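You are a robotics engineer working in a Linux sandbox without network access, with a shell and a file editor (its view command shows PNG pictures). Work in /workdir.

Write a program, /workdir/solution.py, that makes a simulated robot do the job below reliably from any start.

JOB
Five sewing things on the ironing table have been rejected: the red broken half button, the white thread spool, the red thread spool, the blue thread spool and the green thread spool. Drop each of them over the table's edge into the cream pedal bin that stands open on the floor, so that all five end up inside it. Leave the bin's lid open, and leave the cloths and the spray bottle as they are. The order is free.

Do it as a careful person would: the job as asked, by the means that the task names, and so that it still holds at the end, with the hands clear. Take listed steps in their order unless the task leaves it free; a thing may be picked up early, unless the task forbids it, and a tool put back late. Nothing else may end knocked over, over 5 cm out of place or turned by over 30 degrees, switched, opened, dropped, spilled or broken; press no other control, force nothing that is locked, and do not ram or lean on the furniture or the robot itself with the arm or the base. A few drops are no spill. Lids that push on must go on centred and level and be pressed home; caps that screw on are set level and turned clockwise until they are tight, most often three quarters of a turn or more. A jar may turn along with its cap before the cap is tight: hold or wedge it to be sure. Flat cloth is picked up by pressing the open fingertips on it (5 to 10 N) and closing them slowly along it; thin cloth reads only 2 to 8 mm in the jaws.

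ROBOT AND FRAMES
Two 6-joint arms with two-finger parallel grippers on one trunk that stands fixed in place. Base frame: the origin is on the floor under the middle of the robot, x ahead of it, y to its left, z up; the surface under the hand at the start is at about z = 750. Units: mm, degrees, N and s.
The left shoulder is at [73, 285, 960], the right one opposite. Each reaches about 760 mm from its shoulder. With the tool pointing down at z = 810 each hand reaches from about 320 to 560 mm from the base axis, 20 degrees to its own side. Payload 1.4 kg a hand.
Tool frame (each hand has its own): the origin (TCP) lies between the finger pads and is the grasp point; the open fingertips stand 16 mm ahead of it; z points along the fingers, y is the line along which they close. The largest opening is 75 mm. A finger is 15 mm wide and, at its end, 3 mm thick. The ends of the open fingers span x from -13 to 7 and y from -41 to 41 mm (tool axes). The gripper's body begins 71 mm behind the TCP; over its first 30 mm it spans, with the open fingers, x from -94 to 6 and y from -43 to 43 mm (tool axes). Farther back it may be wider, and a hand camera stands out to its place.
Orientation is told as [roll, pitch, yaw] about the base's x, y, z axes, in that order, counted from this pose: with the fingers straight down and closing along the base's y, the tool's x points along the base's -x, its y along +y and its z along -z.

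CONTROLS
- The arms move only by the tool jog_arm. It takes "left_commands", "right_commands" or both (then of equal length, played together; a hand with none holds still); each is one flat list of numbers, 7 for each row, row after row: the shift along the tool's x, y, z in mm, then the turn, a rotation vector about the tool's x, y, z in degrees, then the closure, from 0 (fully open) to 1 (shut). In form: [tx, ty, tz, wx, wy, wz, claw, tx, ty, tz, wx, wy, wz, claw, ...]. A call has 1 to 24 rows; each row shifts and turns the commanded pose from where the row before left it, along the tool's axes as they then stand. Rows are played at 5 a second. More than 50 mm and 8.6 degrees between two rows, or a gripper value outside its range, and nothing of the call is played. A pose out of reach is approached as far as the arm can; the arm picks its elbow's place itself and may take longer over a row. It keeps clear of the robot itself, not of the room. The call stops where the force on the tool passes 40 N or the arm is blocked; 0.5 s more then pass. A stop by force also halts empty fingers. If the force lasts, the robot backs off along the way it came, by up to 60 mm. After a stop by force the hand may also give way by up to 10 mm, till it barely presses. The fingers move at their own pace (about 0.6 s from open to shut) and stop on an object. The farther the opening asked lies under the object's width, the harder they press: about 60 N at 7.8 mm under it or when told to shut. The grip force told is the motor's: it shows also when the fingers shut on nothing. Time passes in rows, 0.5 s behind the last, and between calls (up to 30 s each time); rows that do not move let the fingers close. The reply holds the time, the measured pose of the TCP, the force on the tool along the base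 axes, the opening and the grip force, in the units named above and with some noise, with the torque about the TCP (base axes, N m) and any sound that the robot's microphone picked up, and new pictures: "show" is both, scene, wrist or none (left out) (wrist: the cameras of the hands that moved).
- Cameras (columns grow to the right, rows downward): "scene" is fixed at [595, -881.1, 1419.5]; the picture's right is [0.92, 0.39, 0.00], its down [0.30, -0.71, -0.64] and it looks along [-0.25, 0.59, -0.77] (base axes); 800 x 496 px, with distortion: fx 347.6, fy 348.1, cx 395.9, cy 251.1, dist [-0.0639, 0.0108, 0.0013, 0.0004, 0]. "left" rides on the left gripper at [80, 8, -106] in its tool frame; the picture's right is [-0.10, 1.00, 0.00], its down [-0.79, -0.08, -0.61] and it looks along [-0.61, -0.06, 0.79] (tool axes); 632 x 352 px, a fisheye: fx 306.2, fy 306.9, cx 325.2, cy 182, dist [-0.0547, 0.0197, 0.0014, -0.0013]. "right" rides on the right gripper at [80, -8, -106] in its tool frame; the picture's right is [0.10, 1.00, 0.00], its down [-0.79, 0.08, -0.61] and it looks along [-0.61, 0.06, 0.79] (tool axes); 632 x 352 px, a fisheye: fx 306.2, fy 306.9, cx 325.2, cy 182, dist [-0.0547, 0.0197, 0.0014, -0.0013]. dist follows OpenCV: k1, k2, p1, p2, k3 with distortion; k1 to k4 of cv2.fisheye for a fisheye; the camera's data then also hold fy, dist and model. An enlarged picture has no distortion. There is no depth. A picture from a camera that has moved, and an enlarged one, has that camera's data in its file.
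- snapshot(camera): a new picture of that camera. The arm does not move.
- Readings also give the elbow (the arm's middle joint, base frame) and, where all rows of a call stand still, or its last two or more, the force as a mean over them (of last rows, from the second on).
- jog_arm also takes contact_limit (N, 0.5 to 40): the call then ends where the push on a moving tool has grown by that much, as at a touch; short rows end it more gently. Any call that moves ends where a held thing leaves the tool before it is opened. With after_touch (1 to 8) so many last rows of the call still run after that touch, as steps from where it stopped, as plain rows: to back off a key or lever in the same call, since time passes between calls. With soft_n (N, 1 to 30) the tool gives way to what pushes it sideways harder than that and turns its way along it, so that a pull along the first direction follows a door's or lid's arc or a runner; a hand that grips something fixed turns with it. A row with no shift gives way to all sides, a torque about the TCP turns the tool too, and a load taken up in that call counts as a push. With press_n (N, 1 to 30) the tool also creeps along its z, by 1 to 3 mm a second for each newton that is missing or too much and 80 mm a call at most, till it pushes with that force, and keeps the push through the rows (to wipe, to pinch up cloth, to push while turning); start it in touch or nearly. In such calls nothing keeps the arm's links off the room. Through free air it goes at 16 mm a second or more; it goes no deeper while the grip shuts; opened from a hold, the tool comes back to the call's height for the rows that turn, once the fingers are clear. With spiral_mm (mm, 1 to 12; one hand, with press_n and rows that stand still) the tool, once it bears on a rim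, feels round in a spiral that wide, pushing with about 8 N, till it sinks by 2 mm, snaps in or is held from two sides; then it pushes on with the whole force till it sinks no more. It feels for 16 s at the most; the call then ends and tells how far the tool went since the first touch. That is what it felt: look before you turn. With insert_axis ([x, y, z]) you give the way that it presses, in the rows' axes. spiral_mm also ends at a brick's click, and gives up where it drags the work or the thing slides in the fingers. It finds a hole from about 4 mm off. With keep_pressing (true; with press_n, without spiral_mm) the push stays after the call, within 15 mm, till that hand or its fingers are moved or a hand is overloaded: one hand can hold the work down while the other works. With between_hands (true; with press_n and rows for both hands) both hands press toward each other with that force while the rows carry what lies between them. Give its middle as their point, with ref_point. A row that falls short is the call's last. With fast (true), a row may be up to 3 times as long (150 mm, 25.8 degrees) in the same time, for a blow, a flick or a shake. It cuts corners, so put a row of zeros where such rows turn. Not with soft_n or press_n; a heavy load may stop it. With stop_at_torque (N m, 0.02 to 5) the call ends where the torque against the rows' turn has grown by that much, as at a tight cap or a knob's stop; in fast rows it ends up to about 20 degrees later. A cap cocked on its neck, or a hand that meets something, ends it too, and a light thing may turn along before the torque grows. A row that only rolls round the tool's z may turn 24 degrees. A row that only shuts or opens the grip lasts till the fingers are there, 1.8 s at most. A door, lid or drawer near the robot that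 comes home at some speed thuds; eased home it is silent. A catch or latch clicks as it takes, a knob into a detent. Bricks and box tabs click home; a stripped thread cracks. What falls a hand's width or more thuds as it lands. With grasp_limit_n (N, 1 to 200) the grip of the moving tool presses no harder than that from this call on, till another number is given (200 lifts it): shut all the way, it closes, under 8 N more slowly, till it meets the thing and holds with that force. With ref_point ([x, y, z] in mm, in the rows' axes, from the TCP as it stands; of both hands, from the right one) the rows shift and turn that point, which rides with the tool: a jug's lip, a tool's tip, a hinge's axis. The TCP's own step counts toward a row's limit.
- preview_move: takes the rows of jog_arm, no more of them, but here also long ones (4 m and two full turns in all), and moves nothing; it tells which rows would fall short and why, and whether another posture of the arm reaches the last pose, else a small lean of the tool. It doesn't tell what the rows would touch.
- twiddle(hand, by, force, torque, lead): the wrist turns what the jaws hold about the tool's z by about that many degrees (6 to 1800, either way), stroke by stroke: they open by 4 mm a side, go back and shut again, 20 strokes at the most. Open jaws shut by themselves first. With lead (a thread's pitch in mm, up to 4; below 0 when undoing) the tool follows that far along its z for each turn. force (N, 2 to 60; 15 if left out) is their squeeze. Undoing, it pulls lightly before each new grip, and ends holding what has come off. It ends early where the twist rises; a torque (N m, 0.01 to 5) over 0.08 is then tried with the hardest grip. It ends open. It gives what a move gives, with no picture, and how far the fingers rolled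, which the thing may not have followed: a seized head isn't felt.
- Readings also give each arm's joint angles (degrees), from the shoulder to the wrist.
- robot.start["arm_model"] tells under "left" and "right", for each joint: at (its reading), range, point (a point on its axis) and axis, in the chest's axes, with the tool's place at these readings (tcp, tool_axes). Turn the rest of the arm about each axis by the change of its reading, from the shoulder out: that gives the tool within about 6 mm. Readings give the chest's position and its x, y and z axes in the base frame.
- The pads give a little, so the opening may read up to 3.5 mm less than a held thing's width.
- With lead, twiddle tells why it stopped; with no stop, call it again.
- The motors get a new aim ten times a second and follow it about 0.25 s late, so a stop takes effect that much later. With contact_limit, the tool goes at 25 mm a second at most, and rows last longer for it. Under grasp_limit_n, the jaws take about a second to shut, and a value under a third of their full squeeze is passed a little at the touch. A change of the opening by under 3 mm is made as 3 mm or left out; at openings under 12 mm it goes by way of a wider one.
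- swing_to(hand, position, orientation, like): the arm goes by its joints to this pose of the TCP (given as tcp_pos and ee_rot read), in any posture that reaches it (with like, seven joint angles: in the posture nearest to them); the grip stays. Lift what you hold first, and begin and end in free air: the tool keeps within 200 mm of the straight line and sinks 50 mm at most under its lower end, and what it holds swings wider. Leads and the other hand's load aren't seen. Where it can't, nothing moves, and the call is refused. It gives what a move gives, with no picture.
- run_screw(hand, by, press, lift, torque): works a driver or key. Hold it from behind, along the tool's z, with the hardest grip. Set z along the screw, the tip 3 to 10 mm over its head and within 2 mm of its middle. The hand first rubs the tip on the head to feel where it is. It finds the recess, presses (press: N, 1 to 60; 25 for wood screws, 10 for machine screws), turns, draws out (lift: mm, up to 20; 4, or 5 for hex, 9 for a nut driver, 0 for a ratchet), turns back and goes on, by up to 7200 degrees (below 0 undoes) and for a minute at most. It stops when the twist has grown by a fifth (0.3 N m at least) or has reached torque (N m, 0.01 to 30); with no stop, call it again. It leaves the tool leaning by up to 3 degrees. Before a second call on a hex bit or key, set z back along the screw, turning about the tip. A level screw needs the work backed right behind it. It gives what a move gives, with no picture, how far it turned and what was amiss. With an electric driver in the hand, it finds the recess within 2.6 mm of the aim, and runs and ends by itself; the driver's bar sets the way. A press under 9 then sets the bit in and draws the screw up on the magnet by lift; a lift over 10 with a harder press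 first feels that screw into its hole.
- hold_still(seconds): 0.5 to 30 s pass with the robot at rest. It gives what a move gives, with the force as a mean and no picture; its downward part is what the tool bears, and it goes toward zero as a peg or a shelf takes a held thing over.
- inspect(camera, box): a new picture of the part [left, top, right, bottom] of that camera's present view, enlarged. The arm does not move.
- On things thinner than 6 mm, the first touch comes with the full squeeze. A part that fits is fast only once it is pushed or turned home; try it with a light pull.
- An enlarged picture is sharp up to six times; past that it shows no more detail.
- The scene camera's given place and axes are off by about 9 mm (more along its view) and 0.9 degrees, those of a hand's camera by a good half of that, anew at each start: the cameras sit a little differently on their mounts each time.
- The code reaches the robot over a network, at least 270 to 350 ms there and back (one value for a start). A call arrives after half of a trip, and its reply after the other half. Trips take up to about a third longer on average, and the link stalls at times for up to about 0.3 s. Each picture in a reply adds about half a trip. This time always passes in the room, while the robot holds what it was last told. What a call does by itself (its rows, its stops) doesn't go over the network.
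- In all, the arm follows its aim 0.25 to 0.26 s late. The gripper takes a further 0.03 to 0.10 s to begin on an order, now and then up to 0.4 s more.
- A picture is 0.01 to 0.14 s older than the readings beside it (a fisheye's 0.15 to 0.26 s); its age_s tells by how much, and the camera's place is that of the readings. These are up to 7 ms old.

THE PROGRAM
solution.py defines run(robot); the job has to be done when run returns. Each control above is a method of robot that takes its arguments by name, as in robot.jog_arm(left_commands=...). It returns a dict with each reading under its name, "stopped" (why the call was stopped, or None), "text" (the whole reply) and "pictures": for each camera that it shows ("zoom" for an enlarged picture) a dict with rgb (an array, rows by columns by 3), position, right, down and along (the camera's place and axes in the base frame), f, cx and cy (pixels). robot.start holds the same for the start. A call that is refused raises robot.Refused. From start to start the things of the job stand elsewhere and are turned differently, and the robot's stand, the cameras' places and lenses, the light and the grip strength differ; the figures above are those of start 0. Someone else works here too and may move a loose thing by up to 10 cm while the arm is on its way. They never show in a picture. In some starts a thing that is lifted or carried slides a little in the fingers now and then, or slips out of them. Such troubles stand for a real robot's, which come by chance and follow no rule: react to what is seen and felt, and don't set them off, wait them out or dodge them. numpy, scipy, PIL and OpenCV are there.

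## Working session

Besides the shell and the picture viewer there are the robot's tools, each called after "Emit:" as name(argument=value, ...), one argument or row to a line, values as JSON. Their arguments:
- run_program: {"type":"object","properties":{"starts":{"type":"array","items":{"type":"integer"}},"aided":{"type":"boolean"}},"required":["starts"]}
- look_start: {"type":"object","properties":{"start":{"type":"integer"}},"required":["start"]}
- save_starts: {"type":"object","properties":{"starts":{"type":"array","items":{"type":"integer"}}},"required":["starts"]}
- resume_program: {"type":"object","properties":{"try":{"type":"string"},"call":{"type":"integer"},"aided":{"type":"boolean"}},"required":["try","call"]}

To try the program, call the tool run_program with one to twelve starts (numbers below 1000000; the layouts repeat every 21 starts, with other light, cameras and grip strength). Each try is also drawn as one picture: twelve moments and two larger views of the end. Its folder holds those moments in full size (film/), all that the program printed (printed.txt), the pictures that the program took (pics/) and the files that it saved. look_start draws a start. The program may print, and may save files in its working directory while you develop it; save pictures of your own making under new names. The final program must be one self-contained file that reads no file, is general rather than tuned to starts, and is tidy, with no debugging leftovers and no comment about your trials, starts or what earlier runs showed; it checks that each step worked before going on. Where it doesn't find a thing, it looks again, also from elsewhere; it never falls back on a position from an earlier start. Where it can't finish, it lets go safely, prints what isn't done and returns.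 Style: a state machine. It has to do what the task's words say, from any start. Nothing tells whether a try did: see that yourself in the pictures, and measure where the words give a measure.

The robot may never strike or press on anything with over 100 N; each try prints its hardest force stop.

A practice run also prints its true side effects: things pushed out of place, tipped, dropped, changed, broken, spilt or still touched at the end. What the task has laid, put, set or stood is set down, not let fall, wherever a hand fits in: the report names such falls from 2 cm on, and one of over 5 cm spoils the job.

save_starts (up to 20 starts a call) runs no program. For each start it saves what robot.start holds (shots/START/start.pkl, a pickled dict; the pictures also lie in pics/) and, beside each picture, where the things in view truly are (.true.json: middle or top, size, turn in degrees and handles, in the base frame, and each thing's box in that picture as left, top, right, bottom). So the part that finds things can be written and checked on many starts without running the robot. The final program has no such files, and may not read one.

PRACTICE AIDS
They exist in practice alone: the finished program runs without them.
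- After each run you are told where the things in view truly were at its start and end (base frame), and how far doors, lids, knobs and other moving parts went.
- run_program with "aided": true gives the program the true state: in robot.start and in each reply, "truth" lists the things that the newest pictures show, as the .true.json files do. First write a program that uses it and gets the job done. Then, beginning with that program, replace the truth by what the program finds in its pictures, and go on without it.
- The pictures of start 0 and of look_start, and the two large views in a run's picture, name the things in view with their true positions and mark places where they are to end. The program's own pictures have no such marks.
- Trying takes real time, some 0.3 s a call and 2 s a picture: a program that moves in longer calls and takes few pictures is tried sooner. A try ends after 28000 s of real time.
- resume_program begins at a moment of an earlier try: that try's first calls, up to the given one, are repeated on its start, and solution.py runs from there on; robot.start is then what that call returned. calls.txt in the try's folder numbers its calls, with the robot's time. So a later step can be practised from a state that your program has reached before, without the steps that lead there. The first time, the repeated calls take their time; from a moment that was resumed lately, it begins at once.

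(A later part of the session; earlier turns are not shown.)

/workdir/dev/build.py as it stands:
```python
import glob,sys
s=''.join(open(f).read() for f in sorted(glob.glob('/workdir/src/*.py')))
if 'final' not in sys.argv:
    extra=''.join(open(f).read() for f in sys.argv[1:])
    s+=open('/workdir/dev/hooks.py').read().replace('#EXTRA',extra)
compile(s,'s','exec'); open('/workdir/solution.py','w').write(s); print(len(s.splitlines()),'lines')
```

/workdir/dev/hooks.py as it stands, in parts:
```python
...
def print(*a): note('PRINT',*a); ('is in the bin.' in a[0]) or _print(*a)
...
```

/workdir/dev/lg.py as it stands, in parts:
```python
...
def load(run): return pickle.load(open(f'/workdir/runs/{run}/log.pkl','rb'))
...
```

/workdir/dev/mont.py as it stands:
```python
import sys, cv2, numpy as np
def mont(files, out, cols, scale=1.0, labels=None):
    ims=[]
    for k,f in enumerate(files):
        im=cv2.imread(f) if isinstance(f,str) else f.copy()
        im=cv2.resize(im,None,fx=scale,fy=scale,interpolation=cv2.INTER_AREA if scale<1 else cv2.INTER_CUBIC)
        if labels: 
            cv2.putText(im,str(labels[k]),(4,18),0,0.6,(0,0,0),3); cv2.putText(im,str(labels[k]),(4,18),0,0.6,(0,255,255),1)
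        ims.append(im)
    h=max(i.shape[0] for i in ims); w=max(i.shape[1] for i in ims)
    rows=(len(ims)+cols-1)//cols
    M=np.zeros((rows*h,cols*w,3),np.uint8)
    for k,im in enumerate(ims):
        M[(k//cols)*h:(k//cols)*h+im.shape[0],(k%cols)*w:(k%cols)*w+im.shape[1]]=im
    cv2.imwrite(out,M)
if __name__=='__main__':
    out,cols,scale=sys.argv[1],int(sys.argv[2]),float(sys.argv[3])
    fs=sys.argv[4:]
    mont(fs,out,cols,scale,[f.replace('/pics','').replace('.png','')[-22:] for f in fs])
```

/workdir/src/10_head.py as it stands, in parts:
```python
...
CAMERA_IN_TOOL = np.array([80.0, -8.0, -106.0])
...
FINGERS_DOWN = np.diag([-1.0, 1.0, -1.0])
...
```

Emit:
run_program(
  starts=[105,106,107,108,109,110,111,112,113,114,115,116],
)

```text
start 105: the program ran to its end; ended at 386 s after 153 calls; force stops 0; side effects: none; picture: runs/018_start105/film.png
truly, at the start (base frame, mm): thread spool middle [414.0, -182.0, 771.0], turned 175.0 degrees; pedal bin middle [293.0, -581.0, 172.0], turned 116.0 degrees; thread spool middle [518.0, 2.0, 771.0], turned -89.0 degrees; thread spool middle [430.0, -14.0, 771.0], turned -165.0 degrees; thread spool middle [291.0, -81.0, 771.0], turned 99.0 degrees; broken half button middle [440.0, -132.0, 752.0], turned -34.0 degrees; water spray bottle trigger middle [411.0, -432.0, 930.0], turned to -0.0 degrees (shut 0.0, open 20.0); water spray bottle middle [389.0, -410.0, 862.0], turned 135.0 degrees; yellow duster middle [470.0, -328.0, 753.0], its own corners [[473.0, -227.0, 753.0], [374.0, -322.0, 754.0], [465.0, -425.0, 753.0], [565.0, -330.0, 755.0]], 100% lying open; blue tray cloth middle [560.0, -438.0, 752.0], its own corners [[579.0, -324.0, 751.0], [571.0, -332.0, 752.0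], [578.0, -333.0, 753.0], [583.0, -337.0, 753.0]], 26% lying open
truly, at the end (base frame, mm): thread spool middle [313.0, -665.0, 45.0], turned -91.0 degrees; pedal bin middle [293.0, -581.0, 172.0], turned 116.0 degrees; thread spool middle [248.0, -514.0, 38.0], turned -160.0 degrees; thread spool middle [336.0, -584.0, 38.0], turned 100.0 degrees; thread spool middle [357.0, -658.0, 45.0], turned -174.0 degrees; broken half button middle [282.0, -594.0, 26.0], turned -146.0 degrees; water spray bottle trigger middle [411.0, -432.0, 930.0], turned to -0.0 degrees (shut 0.0, open 20.0); water spray bottle middle [389.0, -410.0, 862.0], turned 135.0 degrees; yellow duster middle [470.0, -328.0, 753.0], its own corners [[473.0, -227.0, 753.0], [374.0, -322.0, 754.0], [465.0, -425.0, 753.0], [565.0, -330.0, 755.0]], 100% lying open; blue tray cloth middle [560.0, -438.0, 752.0], its own corners [[579.0, -324.0, 751.0], [571.0, -332.0, 752.0], [578.0, -333.0, 753.0], [583.0, -337.0, 753.0]], 26% lying open
truly, parts that move: water spray bottle trigger turns from 0 (shut) to 20 (open) degrees: -0 at the start, -0 to -0 on the way, -0 at the end; pedal bin lid turns from 0 (shut) to 94 (open) degrees: 94 at the start, 94 to 94 on the way, 94 at the end; pedal turns from 0 (shut) to 6 (open) degrees: -0 at the start, -0 to -0 on the way, -0 at the end
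The red thread spool is in the bin.
The blue thread spool is in the bin.
The green thread spool is in the bin.
The white thread spool is in the bin.
The red half button is in the bin.
All five things are in the bin.

start 106: the program ran to its end; ended at 389 s after 150 calls; force stops 0; side effects: none; picture: runs/018_start106/film.png
truly, at the start (base frame, mm): thread spool middle [381.0, -296.0, 771.0], turned 2.0 degrees; pedal bin middle [230.0, -646.0, 172.0], turned -128.0 degrees; thread spool middle [600.0, -47.0, 771.0], turned -7.0 degrees; thread spool middle [488.0, -113.0, 771.0], turned 53.0 degrees; thread spool middle [356.0, -96.0, 771.0], turned 70.0 degrees; broken half button middle [436.0, -160.0, 752.0], turned -48.0 degrees; water spray bottle middle [424.0, -445.0, 862.0], turned 135.0 degrees; water spray bottle trigger middle [446.0, -467.0, 930.0], turned to -0.0 degrees (shut 0.0, open 20.0); yellow duster middle [505.0, -363.0, 753.0], its own corners [[509.0, -263.0, 753.0], [409.0, -357.0, 754.0], [501.0, -460.0, 753.0], [600.0, -365.0, 755.0]], 100% lying open; blue tray cloth middle [596.0, -473.0, 752.0], its own corners [[615.0, -359.0, 751.0], [606.0, -368.0, 752.0], [613.0, -368.0, 753.0], [619.0, -372.0, 753.0]], 26% lying open
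truly, at the end (base frame, mm): thread spool middle [179.0, -698.0, 38.0], turned -24.0 degrees; pedal bin middle [230.0, -646.0, 172.0], turned -128.0 degrees; thread spool middle [266.0, -631.0, 45.0], turned 159.0 degrees; thread spool middle [305.0, -696.0, 45.0], turned -143.0 degrees; thread spool middle [197.0, -704.0, 45.0], turned 52.0 degrees; broken half button middle [226.0, -641.0, 26.0], turned 107.0 degrees; water spray bottle trigger middle [446.0, -467.0, 930.0], turned to -0.0 degrees (shut 0.0, open 20.0); water spray bottle middle [424.0, -445.0, 862.0], turned 135.0 degrees; yellow duster middle [505.0, -363.0, 753.0], its own corners [[509.0, -263.0, 753.0], [409.0, -357.0, 754.0], [501.0, -460.0, 753.0], [600.0, -365.0, 755.0]], 100% lying open
truly, parts that move: water spray bottle trigger turns from 0 (shut) to 20 (open) degrees: -0 at the start, -0 to -0 on the way, -0 at the end; pedal bin lid turns from 0 (shut) to 94 (open) degrees: 94 at the start, 94 to 94 on the way, 94 at the end; pedal turns from 0 (shut) to 6 (open) degrees: -0 at the start, -0 to -0 on the way, -0 at the end
The green thread spool is in the bin.
The blue thread spool is in the bin.
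The red thread spool is in the bin.
The white thread spool is in the bin.
The red half button is in the bin.
All five things are in the bin.

start 107: the program ran to its end; ended at 381 s after 144 calls; force stops 0; side effects: none; picture: runs/018_start107/film.png
truly, at the start (base frame, mm): thread spool middle [325.0, -269.0, 771.0], turned 156.0 degrees; pedal bin middle [281.0, -623.0, 172.0], turned -98.0 degrees; thread spool middle [390.0, -308.0, 771.0], turned 68.0 degrees; thread spool middle [399.0, -61.0, 771.0], turned 57.0 degrees; thread spool middle [267.0, -330.0, 771.0], turned 100.0 degrees; broken half button middle [395.0, -165.0, 752.0], turned -47.0 degrees; water spray bottle trigger middle [446.0, -467.0, 930.0], turned to -0.0 degrees (shut 0.0, open 20.0); water spray bottle middle [424.0, -445.0, 862.0], turned 135.0 degrees; yellow duster middle [505.0, -363.0, 753.0], its own corners [[509.0, -263.0, 753.0], [409.0, -357.0, 754.0], [501.0, -460.0, 753.0], [600.0, -365.0, 755.0]], 100% lying open
truly, at the end (base frame, mm): thread spool middle [353.0, -686.0, 38.0], turned -39.0 degrees; pedal bin middle [281.0, -623.0, 172.0], turned -98.0 degrees; thread spool middle [303.0, -657.0, 38.0], turned -113.0 degrees; thread spool middle [315.0, -718.0, 45.0], turned 124.0 degrees; thread spool middle [303.0, -698.0, 38.0], turned 96.0 degrees; broken half button middle [266.0, -623.0, 26.0], turned -136.0 degrees; water spray bottle trigger middle [446.0, -467.0, 930.0], turned to -0.0 degrees (shut 0.0, open 20.0); water spray bottle middle [424.0, -445.0, 862.0], turned 135.0 degrees; yellow duster middle [505.0, -363.0, 753.0], its own corners [[509.0, -263.0, 753.0], [409.0, -357.0, 754.0], [501.0, -460.0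, 753.0], [600.0, -365.0, 755.0]], 100% lying open
truly, parts that move: water spray bottle trigger turns from 0 (shut) to 20 (open) degrees: -0 at the start, -0 to -0 on the way, -0 at the end; pedal bin lid turns from 0 (shut) to 94 (open) degrees: 94 at the start, 94 to 94 on the way, 94 at the end; pedal turns from 0 (shut) to 6 (open) degrees: -0 at the start, -0 to -0 on the way, -0 at the end
The blue thread spool is in the bin.
The white thread spool is in the bin.
The green thread spool is in the bin.
The red thread spool is in the bin.
The red half button is in the bin.
All five things are in the bin.

start 108: the program ran to its end; ended at 370 s after 148 calls; force stops 0; side effects: none; picture: runs/018_start108/film.png
truly, at the start (base frame, mm): thread spool middle [245.0, -110.0, 771.0], turned -55.0 degrees; pedal bin middle [296.0, -477.0, 172.0], turned -81.0 degrees; thread spool middle [467.0, -114.0, 771.0], turned 95.0 degrees; thread spool middle [311.0, -71.0, 771.0], turned 28.0 degrees; thread spool middle [317.0, -197.0, 771.0], turned -73.0 degrees; broken half button middle [282.0, -16.0, 752.0], turned -79.0 degrees; water spray bottle trigger middle [411.0, -361.0, 930.0], turned to -0.0 degrees (shut 0.0, open 20.0); water spray bottle middle [389.0, -339.0, 862.0], turned 135.0 degrees; yellow duster middle [470.0, -257.0, 753.0], its own corners [[473.0, -157.0, 753.0], [374.0, -251.0, 754.0], [465.0, -354.0, 753.0], [565.0, -259.0, 755.0]], 100% lying open; blue tray cloth middle [560.0, -367.0, 752.0], its own corners [[579.0, -253.0, 751.0], [571.0, -262.0, 752.0], [578.0, -262.0, 753.0], [583.0, -266.0, 753.0]], 26% lying open
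truly, at the end (base frame, mm): thread spool middle [342.0, -497.0, 38.0], turned -84.0 degrees; pedal bin middle [296.0, -477.0, 172.0], turned -81.0 degrees; thread spool middle [331.0, -395.0, 38.0], turned -9.0 degrees; thread spool middle [390.0, -471.0, 38.0], turned 156.0 degrees; thread spool middle [368.0, -429.0, 38.0], turned -73.0 degrees; broken half button middle [281.0, -492.0, 26.0], turned -166.0 degrees; water spray bottle trigger middle [411.0, -361.0, 930.0], turned to -0.0 degrees (shut 0.0, open 20.0); water spray bottle middle [389.0, -339.0, 862.0], turned 135.0 degrees; yellow duster middle [470.0, -257.0, 753.0], its own corners [[473.0, -157.0, 753.0], [374.0, -251.0, 754.0], [465.0, -354.0, 753.0], [565.0, -259.0, 755.0]], 100% lying open; blue tray cloth middle [560.0, -367.0, 752.0], its own corners [[579.0, -253.0, 751.0], [571.0, -262.0, 752.0], [578.0, -262.0, 753.0], [583.0, -266.0, 753.0]], 26% lying open
truly, parts that move: water spray bottle trigger turns from 0 (shut) to 20 (open) degrees: -0 at the start, -0 to -0 on the way, -0 at the end; pedal bin lid turns from 0 (shut) to 94 (open) degrees: 94 at the start, 94 to 94 on the way, 94 at the end; pedal turns from 0 (shut) to 6 (open) degrees: -0 at the start, -0 to -0 on the way, -0 at the end
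The blue thread spool is in the bin.
The white thread spool is in the bin.
The red thread spool is in the bin.
The green thread spool is in the bin.
The red half button is in the bin.
All five things are in the bin.

start 109: the program ran to its end; ended at 349 s after 141 calls; force stops 0; side effects: none; picture: runs/018_start109/film.png
truly, at the start (base frame, mm): thread spool middle [449.0, -289.0, 771.0], turned -48.0 degrees; pedal bin middle [368.0, -523.0, 172.0], turned -140.0 degrees; thread spool middle [421.0, -240.0, 771.0], turned 58.0 degrees; thread spool middle [397.0, -126.0, 771.0], turned -10.0 degrees; thread spool middle [504.0, -162.0, 771.0], turned 179.0 degrees; broken half button middle [495.0, -109.0, 752.0], turned -40.0 degrees; water spray bottle middle [460.0, -410.0, 862.0], turned 135.0 degrees; water spray bottle trigger middle [481.0, -432.0, 930.0], turned to -0.0 degrees (shut 0.0, open 20.0); yellow duster middle [541.0, -328.0, 753.0], its own corners [[544.0, -227.0, 753.0], [445.0, -322.0, 754.0], [536.0, -425.0, 753.0], [636.0, -330.0, 755.0]], 100% lying open; blue tray cloth middle [631.0, -438.0, 752.0], its own corners [[650.0, -323.0, 751.0], [641.0, -332.0, 752.0], [649.0, -333.0, 753.0], [654.0, -337.0, 753.0]], 26% lying open
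truly, at the end (base frame, mm): thread spool middle [268.0, -528.0, 38.0], turned 4.0 degrees; pedal bin middle [368.0, -523.0, 172.0], turned -140.0 degrees; thread spool middle [300.0, -494.0, 45.0], turned -40.0 degrees; thread spool middle [432.0, -590.0, 38.0], turned -125.0 degrees; thread spool middle [381.0, -585.0, 38.0], turned -126.0 degrees; broken half button middle [374.0, -536.0, 26.0], turned -134.0 degrees; water spray bottle trigger middle [481.0, -432.0, 930.0], turned to -0.0 degrees (shut 0.0, open 20.0); water spray bottle middle [460.0, -410.0, 862.0], turned 135.0 degrees; yellow duster middle [541.0, -328.0, 753.0], its own corners [[544.0, -227.0, 753.0], [445.0, -322.0, 754.0], [536.0, -425.0, 753.0], [636.0, -330.0, 755.0]], 100% lying open
truly, parts that move: water spray bottle trigger turns from 0 (shut) to 20 (open) degrees: -0 at the start, -0 to -0 on the way, -0 at the end; pedal bin lid turns from 0 (shut) to 94 (open) degrees: 94 at the start, 94 to 94 on the way, 94 at the end; pedal turns from 0 (shut) to 6 (open) degrees: -0 at the start, -0 to -0 on the way, -0 at the end
The blue thread spool is in the bin.
The green thread spool is in the bin.
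The red thread spool is in the bin.
The white thread spool is in the bin.
The red half button is in the bin.
All five things are in the bin.

start 110: the program ran to its end; ended at 427 s after 162 calls; force stops 0; side effects: none; picture: runs/018_start110/film.png
truly, at the start (base frame, mm): thread spool middle [426.0, -229.0, 771.0], turned -120.0 degrees; pedal bin middle [281.0, -614.0, 172.0], turned 43.0 degrees; thread spool middle [496.0, -91.0, 771.0], turned -144.0 degrees; thread spool middle [278.0, -148.0, 771.0], turned -159.0 degrees; thread spool middle [296.0, -276.0, 771.0], turned -103.0 degrees; broken half button middle [409.0, -18.0, 752.0], turned 112.0 degrees; water spray bottle trigger middle [411.0, -432.0, 930.0], turned to -0.0 degrees (shut 0.0, open 20.0); water spray bottle middle [389.0, -410.0, 862.0], turned 135.0 degrees; yellow duster middle [470.0, -328.0, 753.0], its own corners [[473.0, -227.0, 753.0], [374.0, -322.0, 754.0], [465.0, -425.0, 753.0], [565.0, -330.0, 755.0]], 100% lying open; blue tray cloth middle [560.0, -438.0, 752.0], its own corners [[579.0, -324.0, 751.0], [571.0, -332.0, 752.0], [578.0, -333.0, 753.0], [583.0, -337.0, 753.0]], 26% lying open; handkerchief middle [672.0, -213.0, 751.0], its own corners [[676.0, -33.0, 751.0], [502.0, -194.0, 752.0], [664.0, -375.0, 752.0], [838.0, -214.0, 751.0]], 100% lying open
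truly, at the end (base frame, mm): thread spool middle [216.0, -655.0, 38.0], turned 106.0 degrees; pedal bin middle [281.0, -614.0, 172.0], turned 43.0 degrees; thread spool middle [331.0, -546.0, 38.0], turned 155.0 degrees; thread spool middle [264.0, -701.0, 38.0], turned -84.0 degrees; thread spool middle [264.0, -612.0, 38.0], turned 151.0 degrees; broken half button middle [380.0, -646.0, 26.0], turned 146.0 degrees; water spray bottle trigger middle [411.0, -432.0, 930.0], turned to -0.0 degrees (shut 0.0, open 20.0); water spray bottle middle [389.0, -410.0, 862.0], turned 135.0 degrees; yellow duster middle [470.0, -328.0, 753.0], its own corners [[473.0, -227.0, 753.0], [374.0, -322.0, 754.0], [465.0, -425.0, 753.0], [565.0, -330.0, 755.0]], 100% lying open; blue tray cloth middle [560.0, -438.0, 752.0], its own corners [[579.0, -324.0, 751.0], [571.0, -332.0, 752.0], [578.0, -333.0, 753.0], [583.0, -337.0, 753.0]], 26% lying open
truly, parts that move: water spray bottle trigger turns from 0 (shut) to 20 (open) degrees: -0 at the start, -0 to -0 on the way, -0 at the end; pedal bin lid turns from 0 (shut) to 94 (open) degrees: 94 at the start, 94 to 94 on the way, 94 at the end; pedal turns from 0 (shut) to 6 (open) degrees: -0 at the start, -0 to -0 on the way, -0 at the end
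approach: the thing is not where it was seen
The red thread spool is in the bin.
The blue thread spool is in the bin.
The white thread spool is in the bin.
The green thread spool is in the bin.
The red half button is in the bin.
All five things are in the bin.

start 111: the program ran to its end; ended at 386 s after 159 calls; force stops 0; side effects: none; picture: runs/018_start111/film.png
truly, at the start (base frame, mm): thread spool middle [438.0, -289.0, 771.0], turned 17.0 degrees; pedal bin middle [282.0, -612.0, 172.0], turned 143.0 degrees; thread spool middle [576.0, -145.0, 771.0], turned -17.0 degrees; thread spool middle [477.0, -52.0, 771.0], turned 31.0 degrees; thread spool middle [513.0, -111.0, 771.0], turned 11.0 degrees; broken half button middle [413.0, -40.0, 752.0], turned -170.0 degrees; water spray bottle trigger middle [446.0, -467.0, 930.0], turned to -0.0 degrees (shut 0.0, open 20.0); water spray bottle middle [424.0, -445.0, 862.0], turned 135.0 degrees; yellow duster middle [505.0, -363.0, 753.0], its own corners [[509.0, -263.0, 753.0], [409.0, -358.0, 754.0], [500.0, -460.0, 753.0], [600.0, -365.0, 755.0]], 100% lying open; blue tray cloth middle [596.0, -474.0, 752.0], its own corners [[615.0, -359.0, 751.0], [606.0, -368.0, 752.0], [613.0, -368.0, 753.0], [619.0, -372.0, 753.0]], 26% lying open
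truly, at the end (base frame, mm): thread spool middle [298.0, -681.0, 38.0], turned 21.0 degrees; pedal bin middle [282.0, -612.0, 172.0], turned 143.0 degrees; thread spool middle [271.0, -692.0, 38.0], turned 24.0 degrees; thread spool middle [337.0, -687.0, 38.0], turned -139.0 degrees; thread spool middle [366.0, -645.0, 38.0], turned -133.0 degrees; broken half button middle [299.0, -649.0, 26.0], turned 22.0 degrees; water spray bottle trigger middle [446.0, -467.0, 930.0], turned to -0.0 degrees (shut 0.0, open 20.0); water spray bottle middle [424.0, -445.0, 862.0], turned 135.0 degrees; yellow duster middle [505.0, -363.0, 753.0], its own corners [[509.0, -263.0, 753.0], [409.0, -358.0, 754.0], [500.0, -460.0, 753.0], [600.0, -365.0, 755.0]], 100% lying open
truly, parts that move: water spray bottle trigger turns from 0 (shut) to 20 (open) degrees: -0 at the start, -0 to -0 on the way, -0 at the end; pedal bin lid turns from 0 (shut) to 94 (open) degrees: 94 at the start, 94 to 94 on the way, 94 at the end; pedal turns from 0 (shut) to 6 (open) degrees: -0 at the start, -0 to -0 on the way, -0 at the end
The blue thread spool is in the bin.
The green thread spool is in the bin.
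The red thread spool is in the bin.
The white thread spool is in the bin.
The red half button is in the bin.
All five things are in the bin.

start 112: the program ran to its end; ended at 428 s after 162 calls; force stops 0; side effects: none; picture: runs/018_start112/film.png
truly, at the start (base frame, mm): thread spool middle [318.0, -337.0, 771.0], turned 63.0 degrees; pedal bin middle [277.0, -669.0, 172.0], turned 58.0 degrees; thread spool middle [341.0, -262.0, 771.0], turned 74.0 degrees; thread spool middle [306.0, -156.0, 771.0], turned -75.0 degrees; thread spool middle [327.0, -391.0, 771.0], turned -133.0 degrees; broken half button middle [329.0, -94.0, 752.0], turned 45.0 degrees; water spray bottle trigger middle [411.0, -502.0, 930.0], turned to -0.0 degrees (shut 0.0, open 20.0); water spray bottle middle [389.0, -481.0, 862.0], turned 135.0 degrees; yellow duster middle [470.0, -399.0, 753.0], its own corners [[474.0, -298.0, 753.0], [374.0, -393.0, 754.0], [465.0, -496.0, 753.0], [565.0, -400.0, 755.0]], 100% lying open; blue tray cloth middle [560.0, -509.0, 752.0], its own corners [[579.0, -394.0, 751.0], [571.0, -403.0, 752.0], [578.0, -403.0, 753.0], [583.0, -407.0, 753.0]], 26% lying open
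truly, at the end (base frame, mm): thread spool middle [343.0, -739.0, 38.0], turned -49.0 degrees; pedal bin middle [277.0, -669.0, 172.0], turned 58.0 degrees; thread spool middle [275.0, -762.0, 38.0], turned 2.0 degrees; thread spool middle [352.0, -691.0, 45.0], turned 169.0 degrees; thread spool middle [253.0, -635.0, 38.0], turned 131.0 degrees; broken half button middle [272.0, -661.0, 26.0], turned -23.0 degrees; water spray bottle trigger middle [411.0, -502.0, 930.0], turned to -0.0 degrees (shut 0.0, open 20.0); water spray bottle middle [389.0, -481.0, 862.0], turned 135.0 degrees; yellow duster middle [470.0, -399.0, 753.0], its own corners [[474.0, -298.0, 753.0], [374.0, -393.0, 754.0], [465.0, -496.0, 753.0], [565.0, -400.0, 755.0]], 100% lying open; blue tray cloth middle [560.0, -509.0, 752.0], its own corners [[579.0, -394.0, 751.0], [571.0, -403.0, 752.0], [578.0, -403.0, 753.0], [583.0, -407.0, 753.0]], 26% lying open
truly, parts that move: water spray bottle trigger turns from 0 (shut) to 20 (open) degrees: -0 at the start, -0 to -0 on the way, -0 at the end; pedal bin lid turns from 0 (shut) to 94 (open) degrees: 94 at the start, 94 to 94 on the way, 94 at the end; pedal turns from 0 (shut) to 6 (open) degrees: -0 at the start, -0 to -0 on the way, -0 at the end
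The blue thread spool is in the bin.
The red thread spool is in the bin.
The white thread spool is in the bin.
approach: the thing is not where it was seen
The green thread spool is in the bin.
The red half button is in the bin.
All five things are in the bin.

start 113: the program ran to its end; ended at 374 s after 145 calls; force stops 0; side effects: none; picture: runs/018_start113/film.png
truly, at the start (base frame, mm): thread spool middle [347.0, -232.0, 771.0], turned -24.0 degrees; pedal bin middle [296.0, -607.0, 172.0], turned 35.0 degrees; thread spool middle [514.0, -118.0, 771.0], turned 90.0 degrees; thread spool middle [228.0, -206.0, 771.0], turned -41.0 degrees; thread spool middle [293.0, -194.0, 771.0], turned 137.0 degrees; broken half button middle [396.0, -151.0, 752.0], turned -93.0 degrees; water spray bottle trigger middle [411.0, -432.0, 930.0], turned to -0.0 degrees (shut 0.0, open 20.0); water spray bottle middle [389.0, -410.0, 862.0], turned 135.0 degrees; yellow duster middle [470.0, -328.0, 753.0], its own corners [[474.0, -227.0, 753.0], [374.0, -322.0, 754.0], [465.0, -425.0, 753.0], [565.0, -330.0, 755.0]], 100% lying open; blue tray cloth middle [560.0, -438.0, 752.0], its own corners [[579.0, -324.0, 751.0], [571.0, -332.0, 752.0], [578.0, -333.0, 753.0], [583.0, -337.0, 753.0]], 26% lying open
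truly, at the end (base frame, mm): thread spool middle [358.0, -628.0, 38.0], turned 69.0 degrees; pedal bin middle [296.0, -607.0, 172.0], turned 35.0 degrees; thread spool middle [389.0, -647.0, 45.0], turned 114.0 degrees; thread spool middle [362.0, -556.0, 38.0], turned -70.0 degrees; thread spool middle [374.0, -586.0, 38.0], turned -105.0 degrees; broken half button middle [295.0, -606.0, 26.0], turned -77.0 degrees; water spray bottle trigger middle [411.0, -432.0, 930.0], turned to -0.0 degrees (shut 0.0, open 20.0); water spray bottle middle [389.0, -410.0, 862.0], turned 135.0 degrees; yellow duster middle [470.0, -328.0, 753.0], its own corners [[474.0, -227.0, 753.0], [374.0, -322.0, 754.0], [465.0, -425.0, 753.0], [565.0, -330.0, 755.0]], 100% lying open; blue tray cloth middle [560.0, -438.0, 752.0], its own corners [[579.0, -324.0, 751.0], [571.0, -332.0, 752.0], [578.0, -333.0, 753.0], [583.0, -337.0, 753.0]], 26% lying open
truly, parts that move: water spray bottle trigger turns from 0 (shut) to 20 (open) degrees: -0 at the start, -0 to -0 on the way, -0 at the end; pedal bin lid turns from 0 (shut) to 94 (open) degrees: 94 at the start, 94 to 94 on the way, 94 at the end; pedal turns from 0 (shut) to 6 (open) degrees: -0 at the start, -0 to -0 on the way, -0 at the end
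The red thread spool is in the bin.
The white thread spool is in the bin.
The green thread spool is in the bin.
The blue thread spool is in the bin.
The red half button is in the bin.
All five things are in the bin.

start 114: the program ran to its end; ended at 556 s after 204 calls; force stops 0; side effects: none; picture: runs/018_start114/film.png
truly, at the start (base frame, mm): thread spool middle [276.0, -393.0, 771.0], turned 129.0 degrees; pedal bin middle [260.0, -590.0, 172.0], turned 148.0 degrees; thread spool middle [421.0, -203.0, 771.0], turned -161.0 degrees; thread spool middle [299.0, -192.0, 771.0], turned 52.0 degrees; thread spool middle [232.0, -136.0, 771.0], turned 82.0 degrees; broken half button middle [265.0, -162.0, 752.0], turned 49.0 degrees; water spray bottle trigger middle [375.0, -467.0, 930.0], turned to -0.0 degrees (shut 0.0, open 20.0); water spray bottle middle [354.0, -445.0, 862.0], turned 135.0 degrees; yellow duster middle [435.0, -363.0, 753.0], its own corners [[438.0, -263.0, 753.0], [339.0, -357.0, 754.0], [430.0, -460.0, 753.0], [529.0, -365.0, 755.0]], 100% lying open; blue tray cloth middle [525.0, -473.0, 752.0], its own corners [[544.0, -359.0, 751.0], [535.0, -368.0, 752.0], [543.0, -368.0, 753.0], [548.0, -372.0, 753.0]], 26% lying open
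truly, at the end (base frame, mm): thread spool middle [191.0, -583.0, 38.0], turned -150.0 degrees; pedal bin middle [260.0, -590.0, 172.0], turned 148.0 degrees; thread spool middle [344.0, -620.0, 38.0], turned 42.0 degrees; thread spool middle [322.0, -668.0, 45.0], turned 155.0 degrees; thread spool middle [322.0, -634.0, 38.0], turned 44.0 degrees; broken half button middle [277.0, -600.0, 26.0], turned 38.0 degrees; water spray bottle trigger middle [377.0, -469.0, 930.0], turned to -0.0 degrees (shut 0.0, open 20.0); water spray bottle middle [354.0, -448.0, 862.0], turned 137.0 degrees; yellow duster middle [435.0, -363.0, 753.0], its own corners [[438.0, -263.0, 753.0], [339.0, -357.0, 754.0], [430.0, -460.0, 753.0], [529.0, -365.0, 755.0]], 100% lying open; blue tray cloth middle [525.0, -473.0, 752.0], its own corners [[544.0, -359.0, 751.0], [535.0, -368.0, 752.0], [543.0, -368.0, 753.0], [548.0, -372.0, 753.0]], 26% lying open
truly, parts that move: water spray bottle trigger turns from 0 (shut) to 20 (open) degrees: -0 at the start, -0 to -0 on the way, -0 at the end; pedal bin lid turns from 0 (shut) to 94 (open) degrees: 94 at the start, 94 to 94 on the way, 94 at the end; pedal turns from 0 (shut) to 6 (open) degrees: -0 at the start, -0 to -0 on the way, -0 at the end
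The blue thread spool is in the bin.
The red thread spool is in the bin.
approach: the thing is not where it was seen
approach: the thing is not where it was seen
approach: the thing is not where it was seen
approach: the thing is not where it was seen
approach: the thing is not where it was seen
The green thread spool is in the bin.
The white thread spool is in the bin.
The red half button is in the bin.
All five things are in the bin.

start 115: the program ran to its end; ended at 408 s after 172 calls; force stops 0; side effects: none; picture: runs/018_start115/film.png
truly, at the start (base frame, mm): thread spool middle [283.0, -255.0, 771.0], turned 115.0 degrees; pedal bin middle [278.0, -585.0, 172.0], turned -55.0 degrees; thread spool middle [479.0, -56.0, 771.0], turned 7.0 degrees; thread spool middle [292.0, -70.0, 771.0], turned -66.0 degrees; thread spool middle [263.0, -126.0, 771.0], turned -101.0 degrees; broken half button middle [361.0, -57.0, 752.0], turned 58.0 degrees; water spray bottle trigger middle [411.0, -432.0, 930.0], turned to -0.0 degrees (shut 0.0, open 20.0); water spray bottle middle [389.0, -410.0, 862.0], turned 135.0 degrees; yellow duster middle [470.0, -328.0, 753.0], its own corners [[473.0, -227.0, 753.0], [374.0, -322.0, 754.0], [465.0, -425.0, 753.0], [565.0, -330.0, 755.0]], 100% lying open; blue tray cloth middle [560.0, -438.0, 752.0], its own corners [[579.0, -324.0, 751.0], [571.0, -332.0, 752.0], [578.0, -333.0, 753.0], [583.0, -337.0, 753.0]], 26% lying open
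truly, at the end (base frame, mm): thread spool middle [316.0, -496.0, 38.0], turned -103.0 degrees; pedal bin middle [278.0, -585.0, 172.0], turned -55.0 degrees; thread spool middle [237.0, -527.0, 38.0], turned -137.0 degrees; thread spool middle [364.0, -637.0, 45.0], turned -90.0 degrees; thread spool middle [289.0, -644.0, 38.0], turned 126.0 degrees; broken half button middle [295.0, -586.0, 26.0], turned 42.0 degrees; water spray bottle trigger middle [411.0, -432.0, 930.0], turned to -0.0 degrees (shut 0.0, open 20.0); water spray bottle middle [389.0, -410.0, 862.0], turned 135.0 degrees; yellow duster middle [470.0, -328.0, 753.0], its own corners [[473.0, -227.0, 753.0], [374.0, -322.0, 754.0], [465.0, -425.0, 753.0], [565.0, -330.0, 755.0]], 100% lying open; blue tray cloth middle [560.0, -438.0, 752.0], its own corners [[579.0, -324.0, 751.0], [571.0, -332.0, 752.0], [578.0, -333.0, 753.0], [583.0, -337.0, 753.0]], 26% lying open
truly, parts that move: water spray bottle trigger turns from 0 (shut) to 20 (open) degrees: -0 at the start, -0 to -0 on the way, -0 at the end; pedal bin lid turns from 0 (shut) to 94 (open) degrees: 94 at the start, 94 to 94 on the way, 94 at the end; pedal turns from 0 (shut) to 6 (open) degrees: -0 at the start, -0 to -0 on the way, -0 at the end
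approach: the thing is not where it was seen
The red thread spool is in the bin.
The white thread spool is in the bin.
The green thread spool is in the bin.
The blue thread spool is in the bin.
The red half button is in the bin.
All five things are in the bin.

start 116: the program ran to its end; ended at 421 s after 157 calls; force stops 0; side effects: none; picture: runs/018_start116/film.png
truly, at the start (base frame, mm): thread spool middle [337.0, -282.0, 771.0], turned 166.0 degrees; pedal bin middle [276.0, -540.0, 172.0], turned 70.0 degrees; thread spool middle [375.0, -190.0, 771.0], turned -62.0 degrees; thread spool middle [265.0, -293.0, 771.0], turned -45.0 degrees; thread spool middle [221.0, -230.0, 771.0], turned -170.0 degrees; broken half button middle [248.0, -154.0, 752.0], turned 27.0 degrees; water spray bottle trigger middle [411.0, -432.0, 930.0], turned to -0.0 degrees (shut 0.0, open 20.0); water spray bottle middle [389.0, -410.0, 862.0], turned 135.0 degrees; yellow duster middle [470.0, -328.0, 753.0], its own corners [[473.0, -227.0, 753.0], [374.0, -322.0, 754.0], [465.0, -425.0, 753.0], [565.0, -330.0, 755.0]], 100% lying open; blue tray cloth middle [560.0, -438.0, 752.0], its own corners [[579.0, -324.0, 751.0], [571.0, -332.0, 752.0], [578.0, -333.0, 753.0], [583.0, -337.0, 753.0]], 26% lying open
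truly, at the end (base frame, mm): thread spool middle [292.0, -510.0, 38.0], turned -6.0 degrees; pedal bin middle [276.0, -540.0, 172.0], turned 70.0 degrees; thread spool middle [219.0, -538.0, 45.0], turned -151.0 degrees; thread spool middle [365.0, -561.0, 45.0], turned -136.0 degrees; thread spool middle [272.0, -606.0, 38.0], turned 53.0 degrees; broken half button middle [288.0, -545.0, 26.0], turned 8.0 degrees; water spray bottle trigger middle [411.0, -432.0, 930.0], turned to -0.0 degrees (shut 0.0, open 20.0); water spray bottle middle [389.0, -410.0, 862.0], turned 135.0 degrees; yellow duster middle [470.0, -328.0, 753.0], its own corners [[473.0, -227.0, 753.0], [374.0, -322.0, 754.0], [465.0, -425.0, 753.0], [565.0, -330.0, 755.0]], 100% lying open; blue tray cloth middle [560.0, -438.0, 752.0], its own corners [[579.0, -324.0, 751.0], [571.0, -332.0, 752.0], [578.0, -333.0, 753.0], [583.0, -337.0, 753.0]], 26% lying open
truly, parts that move: water spray bottle trigger turns from 0 (shut) to 20 (open) degrees: -0 at the start, -0 to -0 on the way, -0 at the end; pedal bin lid turns from 0 (shut) to 94 (open) degrees: 94 at the start, 94 to 94 on the way, 94 at the end; pedal turns from 0 (shut) to 6 (open) degrees: -0 at the start, -0 to -0 on the way, -0 at the end
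The red thread spool is in the bin.
The blue thread spool is in the bin.
straddle_spool: the white thread spool is not between the fingers
The white thread spool is in the bin.
The green thread spool is in the bin.
The red half button is in the bin.
All five things are in the bin.
```

```bash
cd /workdir; ls runs/018_start114 runs/018_start114/pics | head -20; ls runs/018_start114/pics | wc -l; sed -n '1,4p;58,125p' runs/018_start114/calls.txt | cut -c1-60 | paste - - - | cut -c1-180
```

```text
runs/018_start114:
calls.txt
film
film.png
pics
printed.txt
solution.py

runs/018_start114/pics:
000_left.json
000_left.png
000_right.json
000_right.png
000_scene.json
000_scene.png
005_right.json
005_right.png
008_right.json
008_right.png
010_right.json
156
1 4.1 s jog_arm	2 5.5 s jog_arm	3 8.4 s jog_arm
4 8.7 s snapshot	58 146.3 s snapshot	59 149.6 s jog_arm
60 150.9 s hold_still	61 152.5 s jog_arm	62 153.8 s hold_still
63 156.0 s jog_arm	64 162.8 s jog_arm	65 166.4 s jog_arm
66 166.7 s snapshot	67 169.5 s jog_arm	68 169.8 s snapshot
69 172.1 s jog_arm	70 172.4 s snapshot	71 174.6 s jog_arm
72 175.9 s jog_arm	73 177.7 s hold_still	74 181.2 s jog_arm
75 188.0 s jog_arm	76 188.3 s snapshot	77 199.4 s jog_arm
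78 199.8 s snapshot	79 205.2 s jog_arm	80 205.5 s snapshot
81 210.3 s jog_arm	82 218.8 s jog_arm	83 219.1 s snapshot
84 230.1 s jog_arm	85 230.4 s snapshot	86 234.1 s jog_arm
87 241.5 s jog_arm	88 241.8 s snapshot	89 253.4 s jog_arm
90 253.7 s snapshot	91 258.2 s jog_arm	92 258.5 s snapshot
93 261.9 s jog_arm	94 268.4 s jog_arm	95 268.7 s snapshot
96 280.3 s jog_arm	97 280.6 s snapshot	98 285.6 s jog_arm
99 286.0 s snapshot	100 289.4 s jog_arm	101 295.5 s jog_arm
102 295.8 s snapshot	103 302.1 s jog_arm	104 302.5 s snapshot
105 314.9 s jog_arm	106 315.2 s snapshot	107 318.7 s jog_arm
108 326.6 s jog_arm	109 326.9 s snapshot	110 333.1 s jog_arm
111 333.4 s snapshot	112 339.3 s jog_arm	113 339.6 s snapshot
114 345.8 s jog_arm	115 346.1 s snapshot	116 352.4 s jog_arm
117 352.7 s snapshot	118 354.4 s jog_arm	119 355.8 s jog_arm
120 356.1 s snapshot	121 359.4 s jog_arm	122 360.8 s hold_still
123 361.8 s jog_arm	124 363.1 s hold_still	125 365.3 s jog_arm
```

View /workdir/runs/018_start114/film.png

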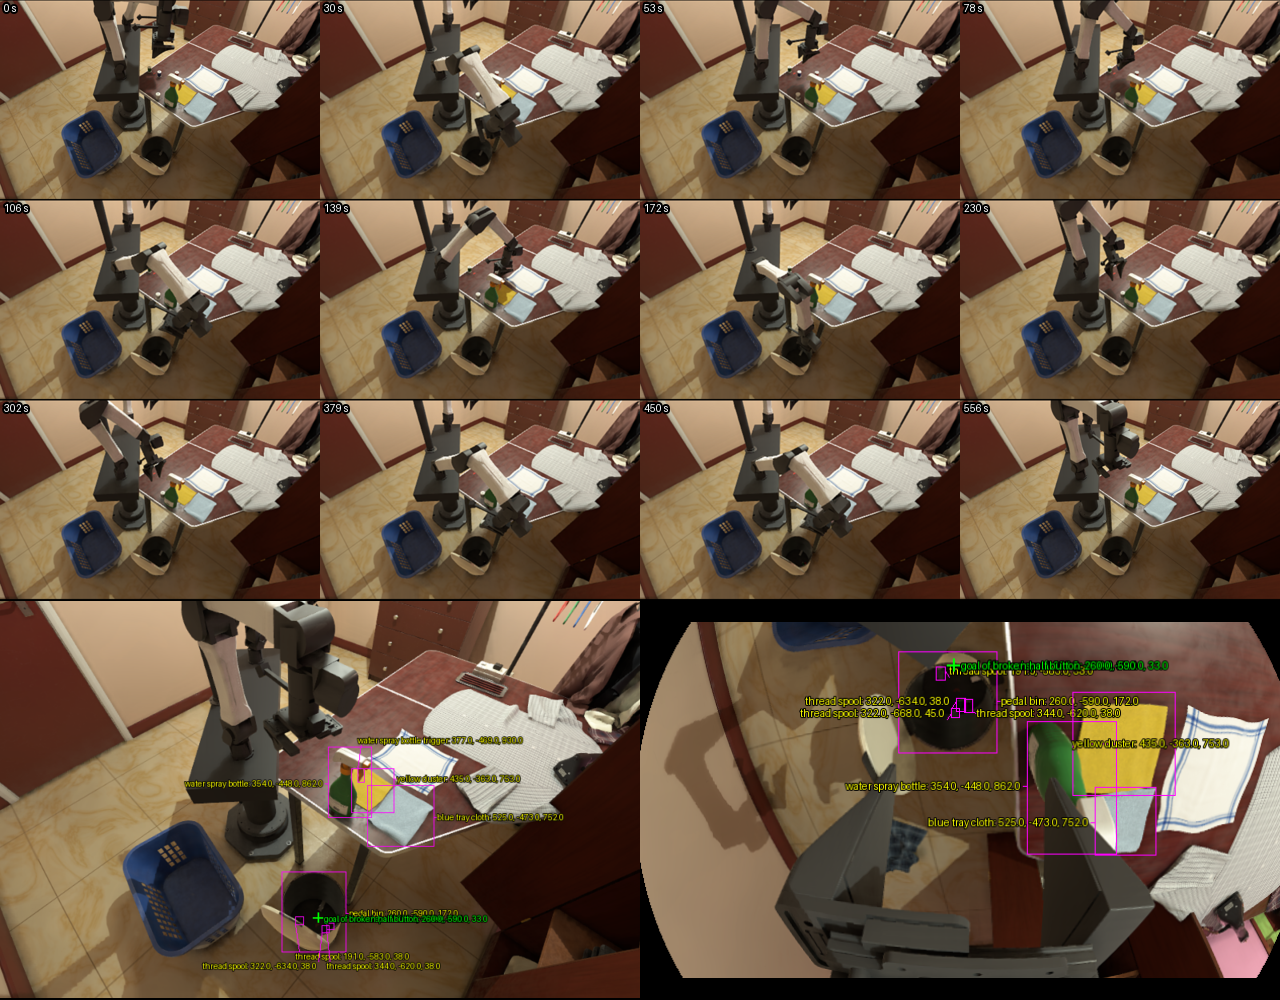

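```bash
cd /workdir/dev; cat > z12.py <<'E'
from lg import *
ims=[];names=[]
for f in sorted(glob.glob('/workdir/runs/018_start114/pics/*_right.png')):
    n=int(os.path.basename(f)[:3])
    if 76<=n<=117:
        j=json.load(open(f[:-3]+'json')); ims.append(cv2.imread(f)); names.append(f"{n} {np.round(j['position']).astype(int)}")
mont(ims,'/workdir/view/s114.png',4,0.56,names)
E
python z12.py; ls ../runs/018_start114/pics | sed -n '60,70p'
```

```text
102_right.png
104_right.json
104_right.png
108_right.json
108_right.png
111_right.json
111_right.png
114_right.json
114_right.png
117_right.json
117_right.png
```

View /workdir/view/s114.png

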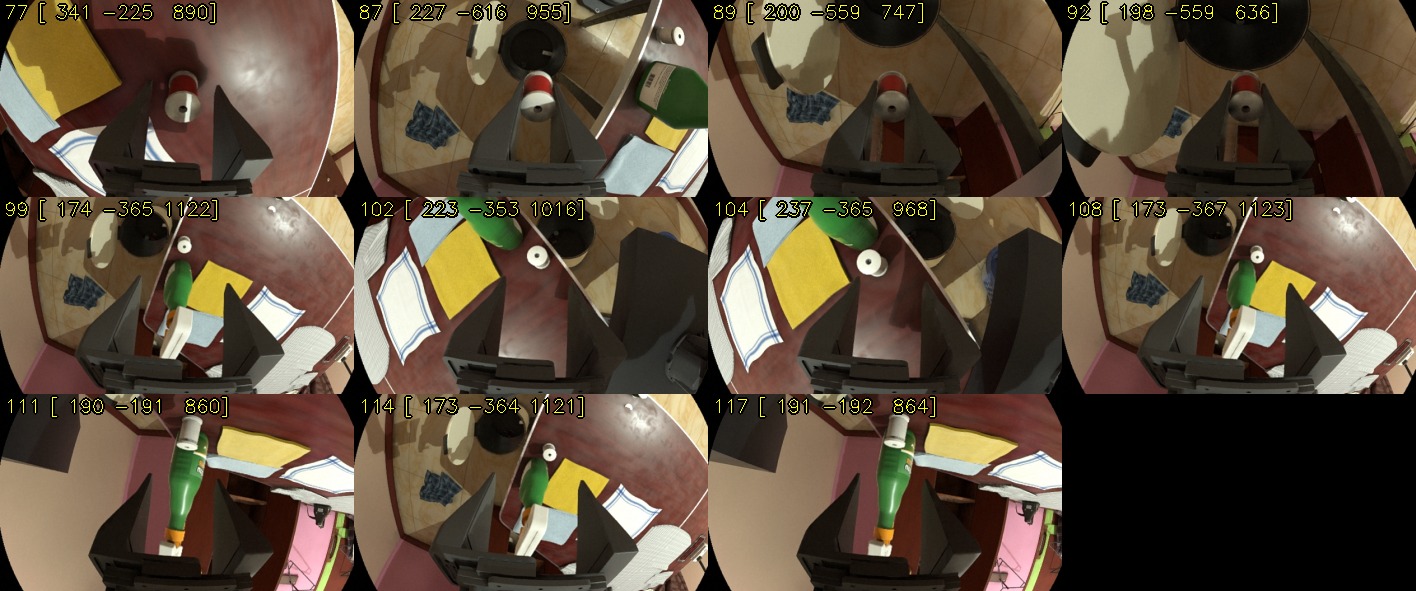

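```bash
cd /workdir/dev; python build.py; cat > z13.py <<'E'
from lg import *
for f in sorted(glob.glob('/workdir/runs/018_start114/pics/*_right.json')):
    n=int(os.path.basename(f)[:3])
    if 99<=n<=160:
        j=json.load(open(f)); ax=np.array([j['right'],j['down'],j['along']]).T
        T=ax@np.linalg.inv(np.array([[0.10,1.00,0.00],[-0.79,0.08,-0.61],[-0.61,0.06,0.79]]).T)
        ang=Rotation.from_matrix(T@FINGERS_DOWN).as_euler('xyz',degrees=True)
        print(n,(j['position']-T@CAMERA_IN_TOOL).round(),ang.round())
E
python z13.py
```

```text
1354 lines
99 [ 249. -394. 1016.] [  0.  -0. -27.]
102 [ 249. -337.  886.] [-18.  30.  86.]
104 [ 263. -349.  838.] [-18.  30.  87.]
108 [ 248. -396. 1017.] [ -0.  -0. -27.]
111 [ 263. -302.  856.] [ -7. -52. -55.]
114 [ 248. -395. 1015.] [ -0.  -0. -27.]
117 [ 264. -303.  860.] [ -5. -52. -56.]
119 [ 285. -327.  822.] [ -5. -52. -57.]
123 [ 247. -397. 1016.] [ -0.   0. -28.]
125 [ 263. -302.  860.] [ -7. -51. -55.]
128 [ 283. -327.  819.] [ -8. -52. -55.]
131 [ 248. -395. 1017.] [ -0.  -0. -28.]
134 [ 258. -315.  870.] [ -1. -46. -53.]
136 [ 281. -337.  829.] [ -2. -47. -52.]
140 [ 249. -398. 1017.] [ -0.  -0. -27.]
142 [ 264. -247. 1017.] [ 0.  0. 14.]
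145 [ 245. -124.  915.] [ 0. -0. 43.]
147 [ 238. -114.  845.] [ 0.  2. 45.]
149 [ 227. -117.  777.] [ 0.  3. 45.]
152 [ 224. -122.  782.] [ 0.  2. 45.]
```

Emit:
run_program(
  starts=[114,135],
  aided=true,
)

```text
start 114: the program ran to its end; ended at 412 s after 167 calls; force stops 0; side effects: none; picture: runs/019_start114/film.png
truly, at the start (base frame, mm): thread spool middle [276.0, -393.0, 771.0], turned 129.0 degrees; pedal bin middle [260.0, -590.0, 172.0], turned 148.0 degrees; thread spool middle [421.0, -203.0, 771.0], turned -161.0 degrees; thread spool middle [299.0, -192.0, 771.0], turned 52.0 degrees; thread spool middle [232.0, -136.0, 771.0], turned 82.0 degrees; broken half button middle [265.0, -162.0, 752.0], turned 49.0 degrees; water spray bottle trigger middle [375.0, -467.0, 930.0], turned to -0.0 degrees (shut 0.0, open 20.0); water spray bottle middle [354.0, -445.0, 862.0], turned 135.0 degrees; yellow duster middle [435.0, -363.0, 753.0], its own corners [[438.0, -263.0, 753.0], [339.0, -357.0, 754.0], [430.0, -460.0, 753.0], [529.0, -365.0, 755.0]], 100% lying open; blue tray cloth middle [525.0, -473.0, 752.0], its own corners [[544.0, -359.0, 751.0], [535.0, -368.0, 752.0], [543.0, -368.0, 753.0], [548.0, -372.0, 753.0]], 26% lying open
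truly, at the end (base frame, mm): thread spool middle [296.0, -496.0, 38.0], turned 70.0 degrees; pedal bin middle [260.0, -590.0, 172.0], turned 148.0 degrees; thread spool middle [325.0, -626.0, 38.0], turned 13.0 degrees; thread spool middle [328.0, -664.0, 45.0], turned 92.0 degrees; thread spool middle [284.0, -668.0, 38.0], turned 10.0 degrees; broken half button middle [282.0, -598.0, 26.0], turned 40.0 degrees; water spray bottle trigger middle [375.0, -467.0, 930.0], turned to -0.0 degrees (shut 0.0, open 20.0); water spray bottle middle [354.0, -445.0, 862.0], turned 135.0 degrees; yellow duster middle [435.0, -363.0, 753.0], its own corners [[438.0, -263.0, 753.0], [339.0, -357.0, 754.0], [430.0, -460.0, 753.0], [529.0, -365.0, 755.0]], 100% lying open; blue tray cloth middle [525.0, -473.0, 752.0], its own corners [[544.0, -359.0, 751.0], [535.0, -368.0, 752.0], [543.0, -368.0, 753.0], [548.0, -372.0, 753.0]], 26% lying open
truly, parts that move: water spray bottle trigger turns from 0 (shut) to 20 (open) degrees: -0 at the start, -0 to -0 on the way, -0 at the end; pedal bin lid turns from 0 (shut) to 94 (open) degrees: 94 at the start, 94 to 94 on the way, 94 at the end; pedal turns from 0 (shut) to 6 (open) degrees: -0 at the start, -0 to -0 on the way, -0 at the end
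All five things are in the bin.
t 411.4 calls 168

start 135: the program ran to its end; ended at 818 s after 263 calls; force stops 0; side effects: none; picture: runs/019_start135/film.png
truly, at the start (base frame, mm): thread spool middle [276.0, -393.0, 771.0], turned 129.0 degrees; pedal bin middle [260.0, -590.0, 172.0], turned 148.0 degrees; thread spool middle [421.0, -203.0, 771.0], turned -161.0 degrees; thread spool middle [299.0, -192.0, 771.0], turned 52.0 degrees; thread spool middle [232.0, -136.0, 771.0], turned 82.0 degrees; broken half button middle [265.0, -162.0, 752.0], turned 49.0 degrees; water spray bottle trigger middle [375.0, -467.0, 930.0], turned to -0.0 degrees (shut 0.0, open 20.0); water spray bottle middle [354.0, -445.0, 862.0], turned 135.0 degrees; yellow duster middle [435.0, -363.0, 753.0], its own corners [[438.0, -263.0, 753.0], [339.0, -357.0, 754.0], [430.0, -460.0, 753.0], [529.0, -365.0, 755.0]], 100% lying open; blue tray cloth middle [525.0, -473.0, 752.0], its own corners [[544.0, -359.0, 751.0], [535.0, -368.0, 752.0], [543.0, -368.0, 753.0], [548.0, -372.0, 753.0]], 26% lying open
truly, at the end (base frame, mm): thread spool middle [276.0, -393.0, 771.0], turned 129.0 degrees; pedal bin middle [260.0, -590.0, 172.0], turned 148.0 degrees; thread spool middle [302.0, -586.0, 38.0], turned 94.0 degrees; thread spool middle [330.0, -661.0, 45.0], turned 110.0 degrees; thread spool middle [351.0, -623.0, 38.0], turned 166.0 degrees; broken half button middle [154.0, -599.0, 26.0], turned 80.0 degrees; water spray bottle trigger middle [375.0, -467.0, 930.0], turned to -0.0 degrees (shut 0.0, open 20.0); water spray bottle middle [354.0, -445.0, 862.0], turned 135.0 degrees; yellow duster middle [435.0, -363.0, 753.0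], its own corners [[438.0, -263.0, 753.0], [339.0, -357.0, 754.0], [430.0, -460.0, 753.0], [529.0, -365.0, 755.0]], 100% lying open; blue tray cloth middle [525.0, -473.0, 752.0], its own corners [[544.0, -359.0, 751.0], [535.0, -368.0, 752.0], [543.0, -368.0, 753.0], [548.0, -372.0, 753.0]], 26% lying open
truly, parts that move: water spray bottle trigger turns from 0 (shut) to 20 (open) degrees: -0 at the start, -0 to -0 on the way, -0 at the end; pedal bin lid turns from 0 (shut) to 94 (open) degrees: 94 at the start, 94 to 94 on the way, 94 at the end; pedal turns from 0 (shut) to 6 (open) degrees: -0 at the start, -0 to -0 on the way, -0 at the end
approach: the thing is not where it was seen
straddle_spool: a move ended early: right hand out of reach, approached as far as the arm can
straddle_spool: a move ended early: right hand out of reach, approached as far as the arm can
straddle_spool: a move ended early: right hand out of reach, approached as far as the arm can
straddle_spool: a move ended early: right hand out of reach, approached as far as the arm can
straddle_spool: a move ended early: right hand out of reach, approached as far as the arm can
Not done. These are not known to be in the bin: green thread spool
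t 817.7 calls 264
```

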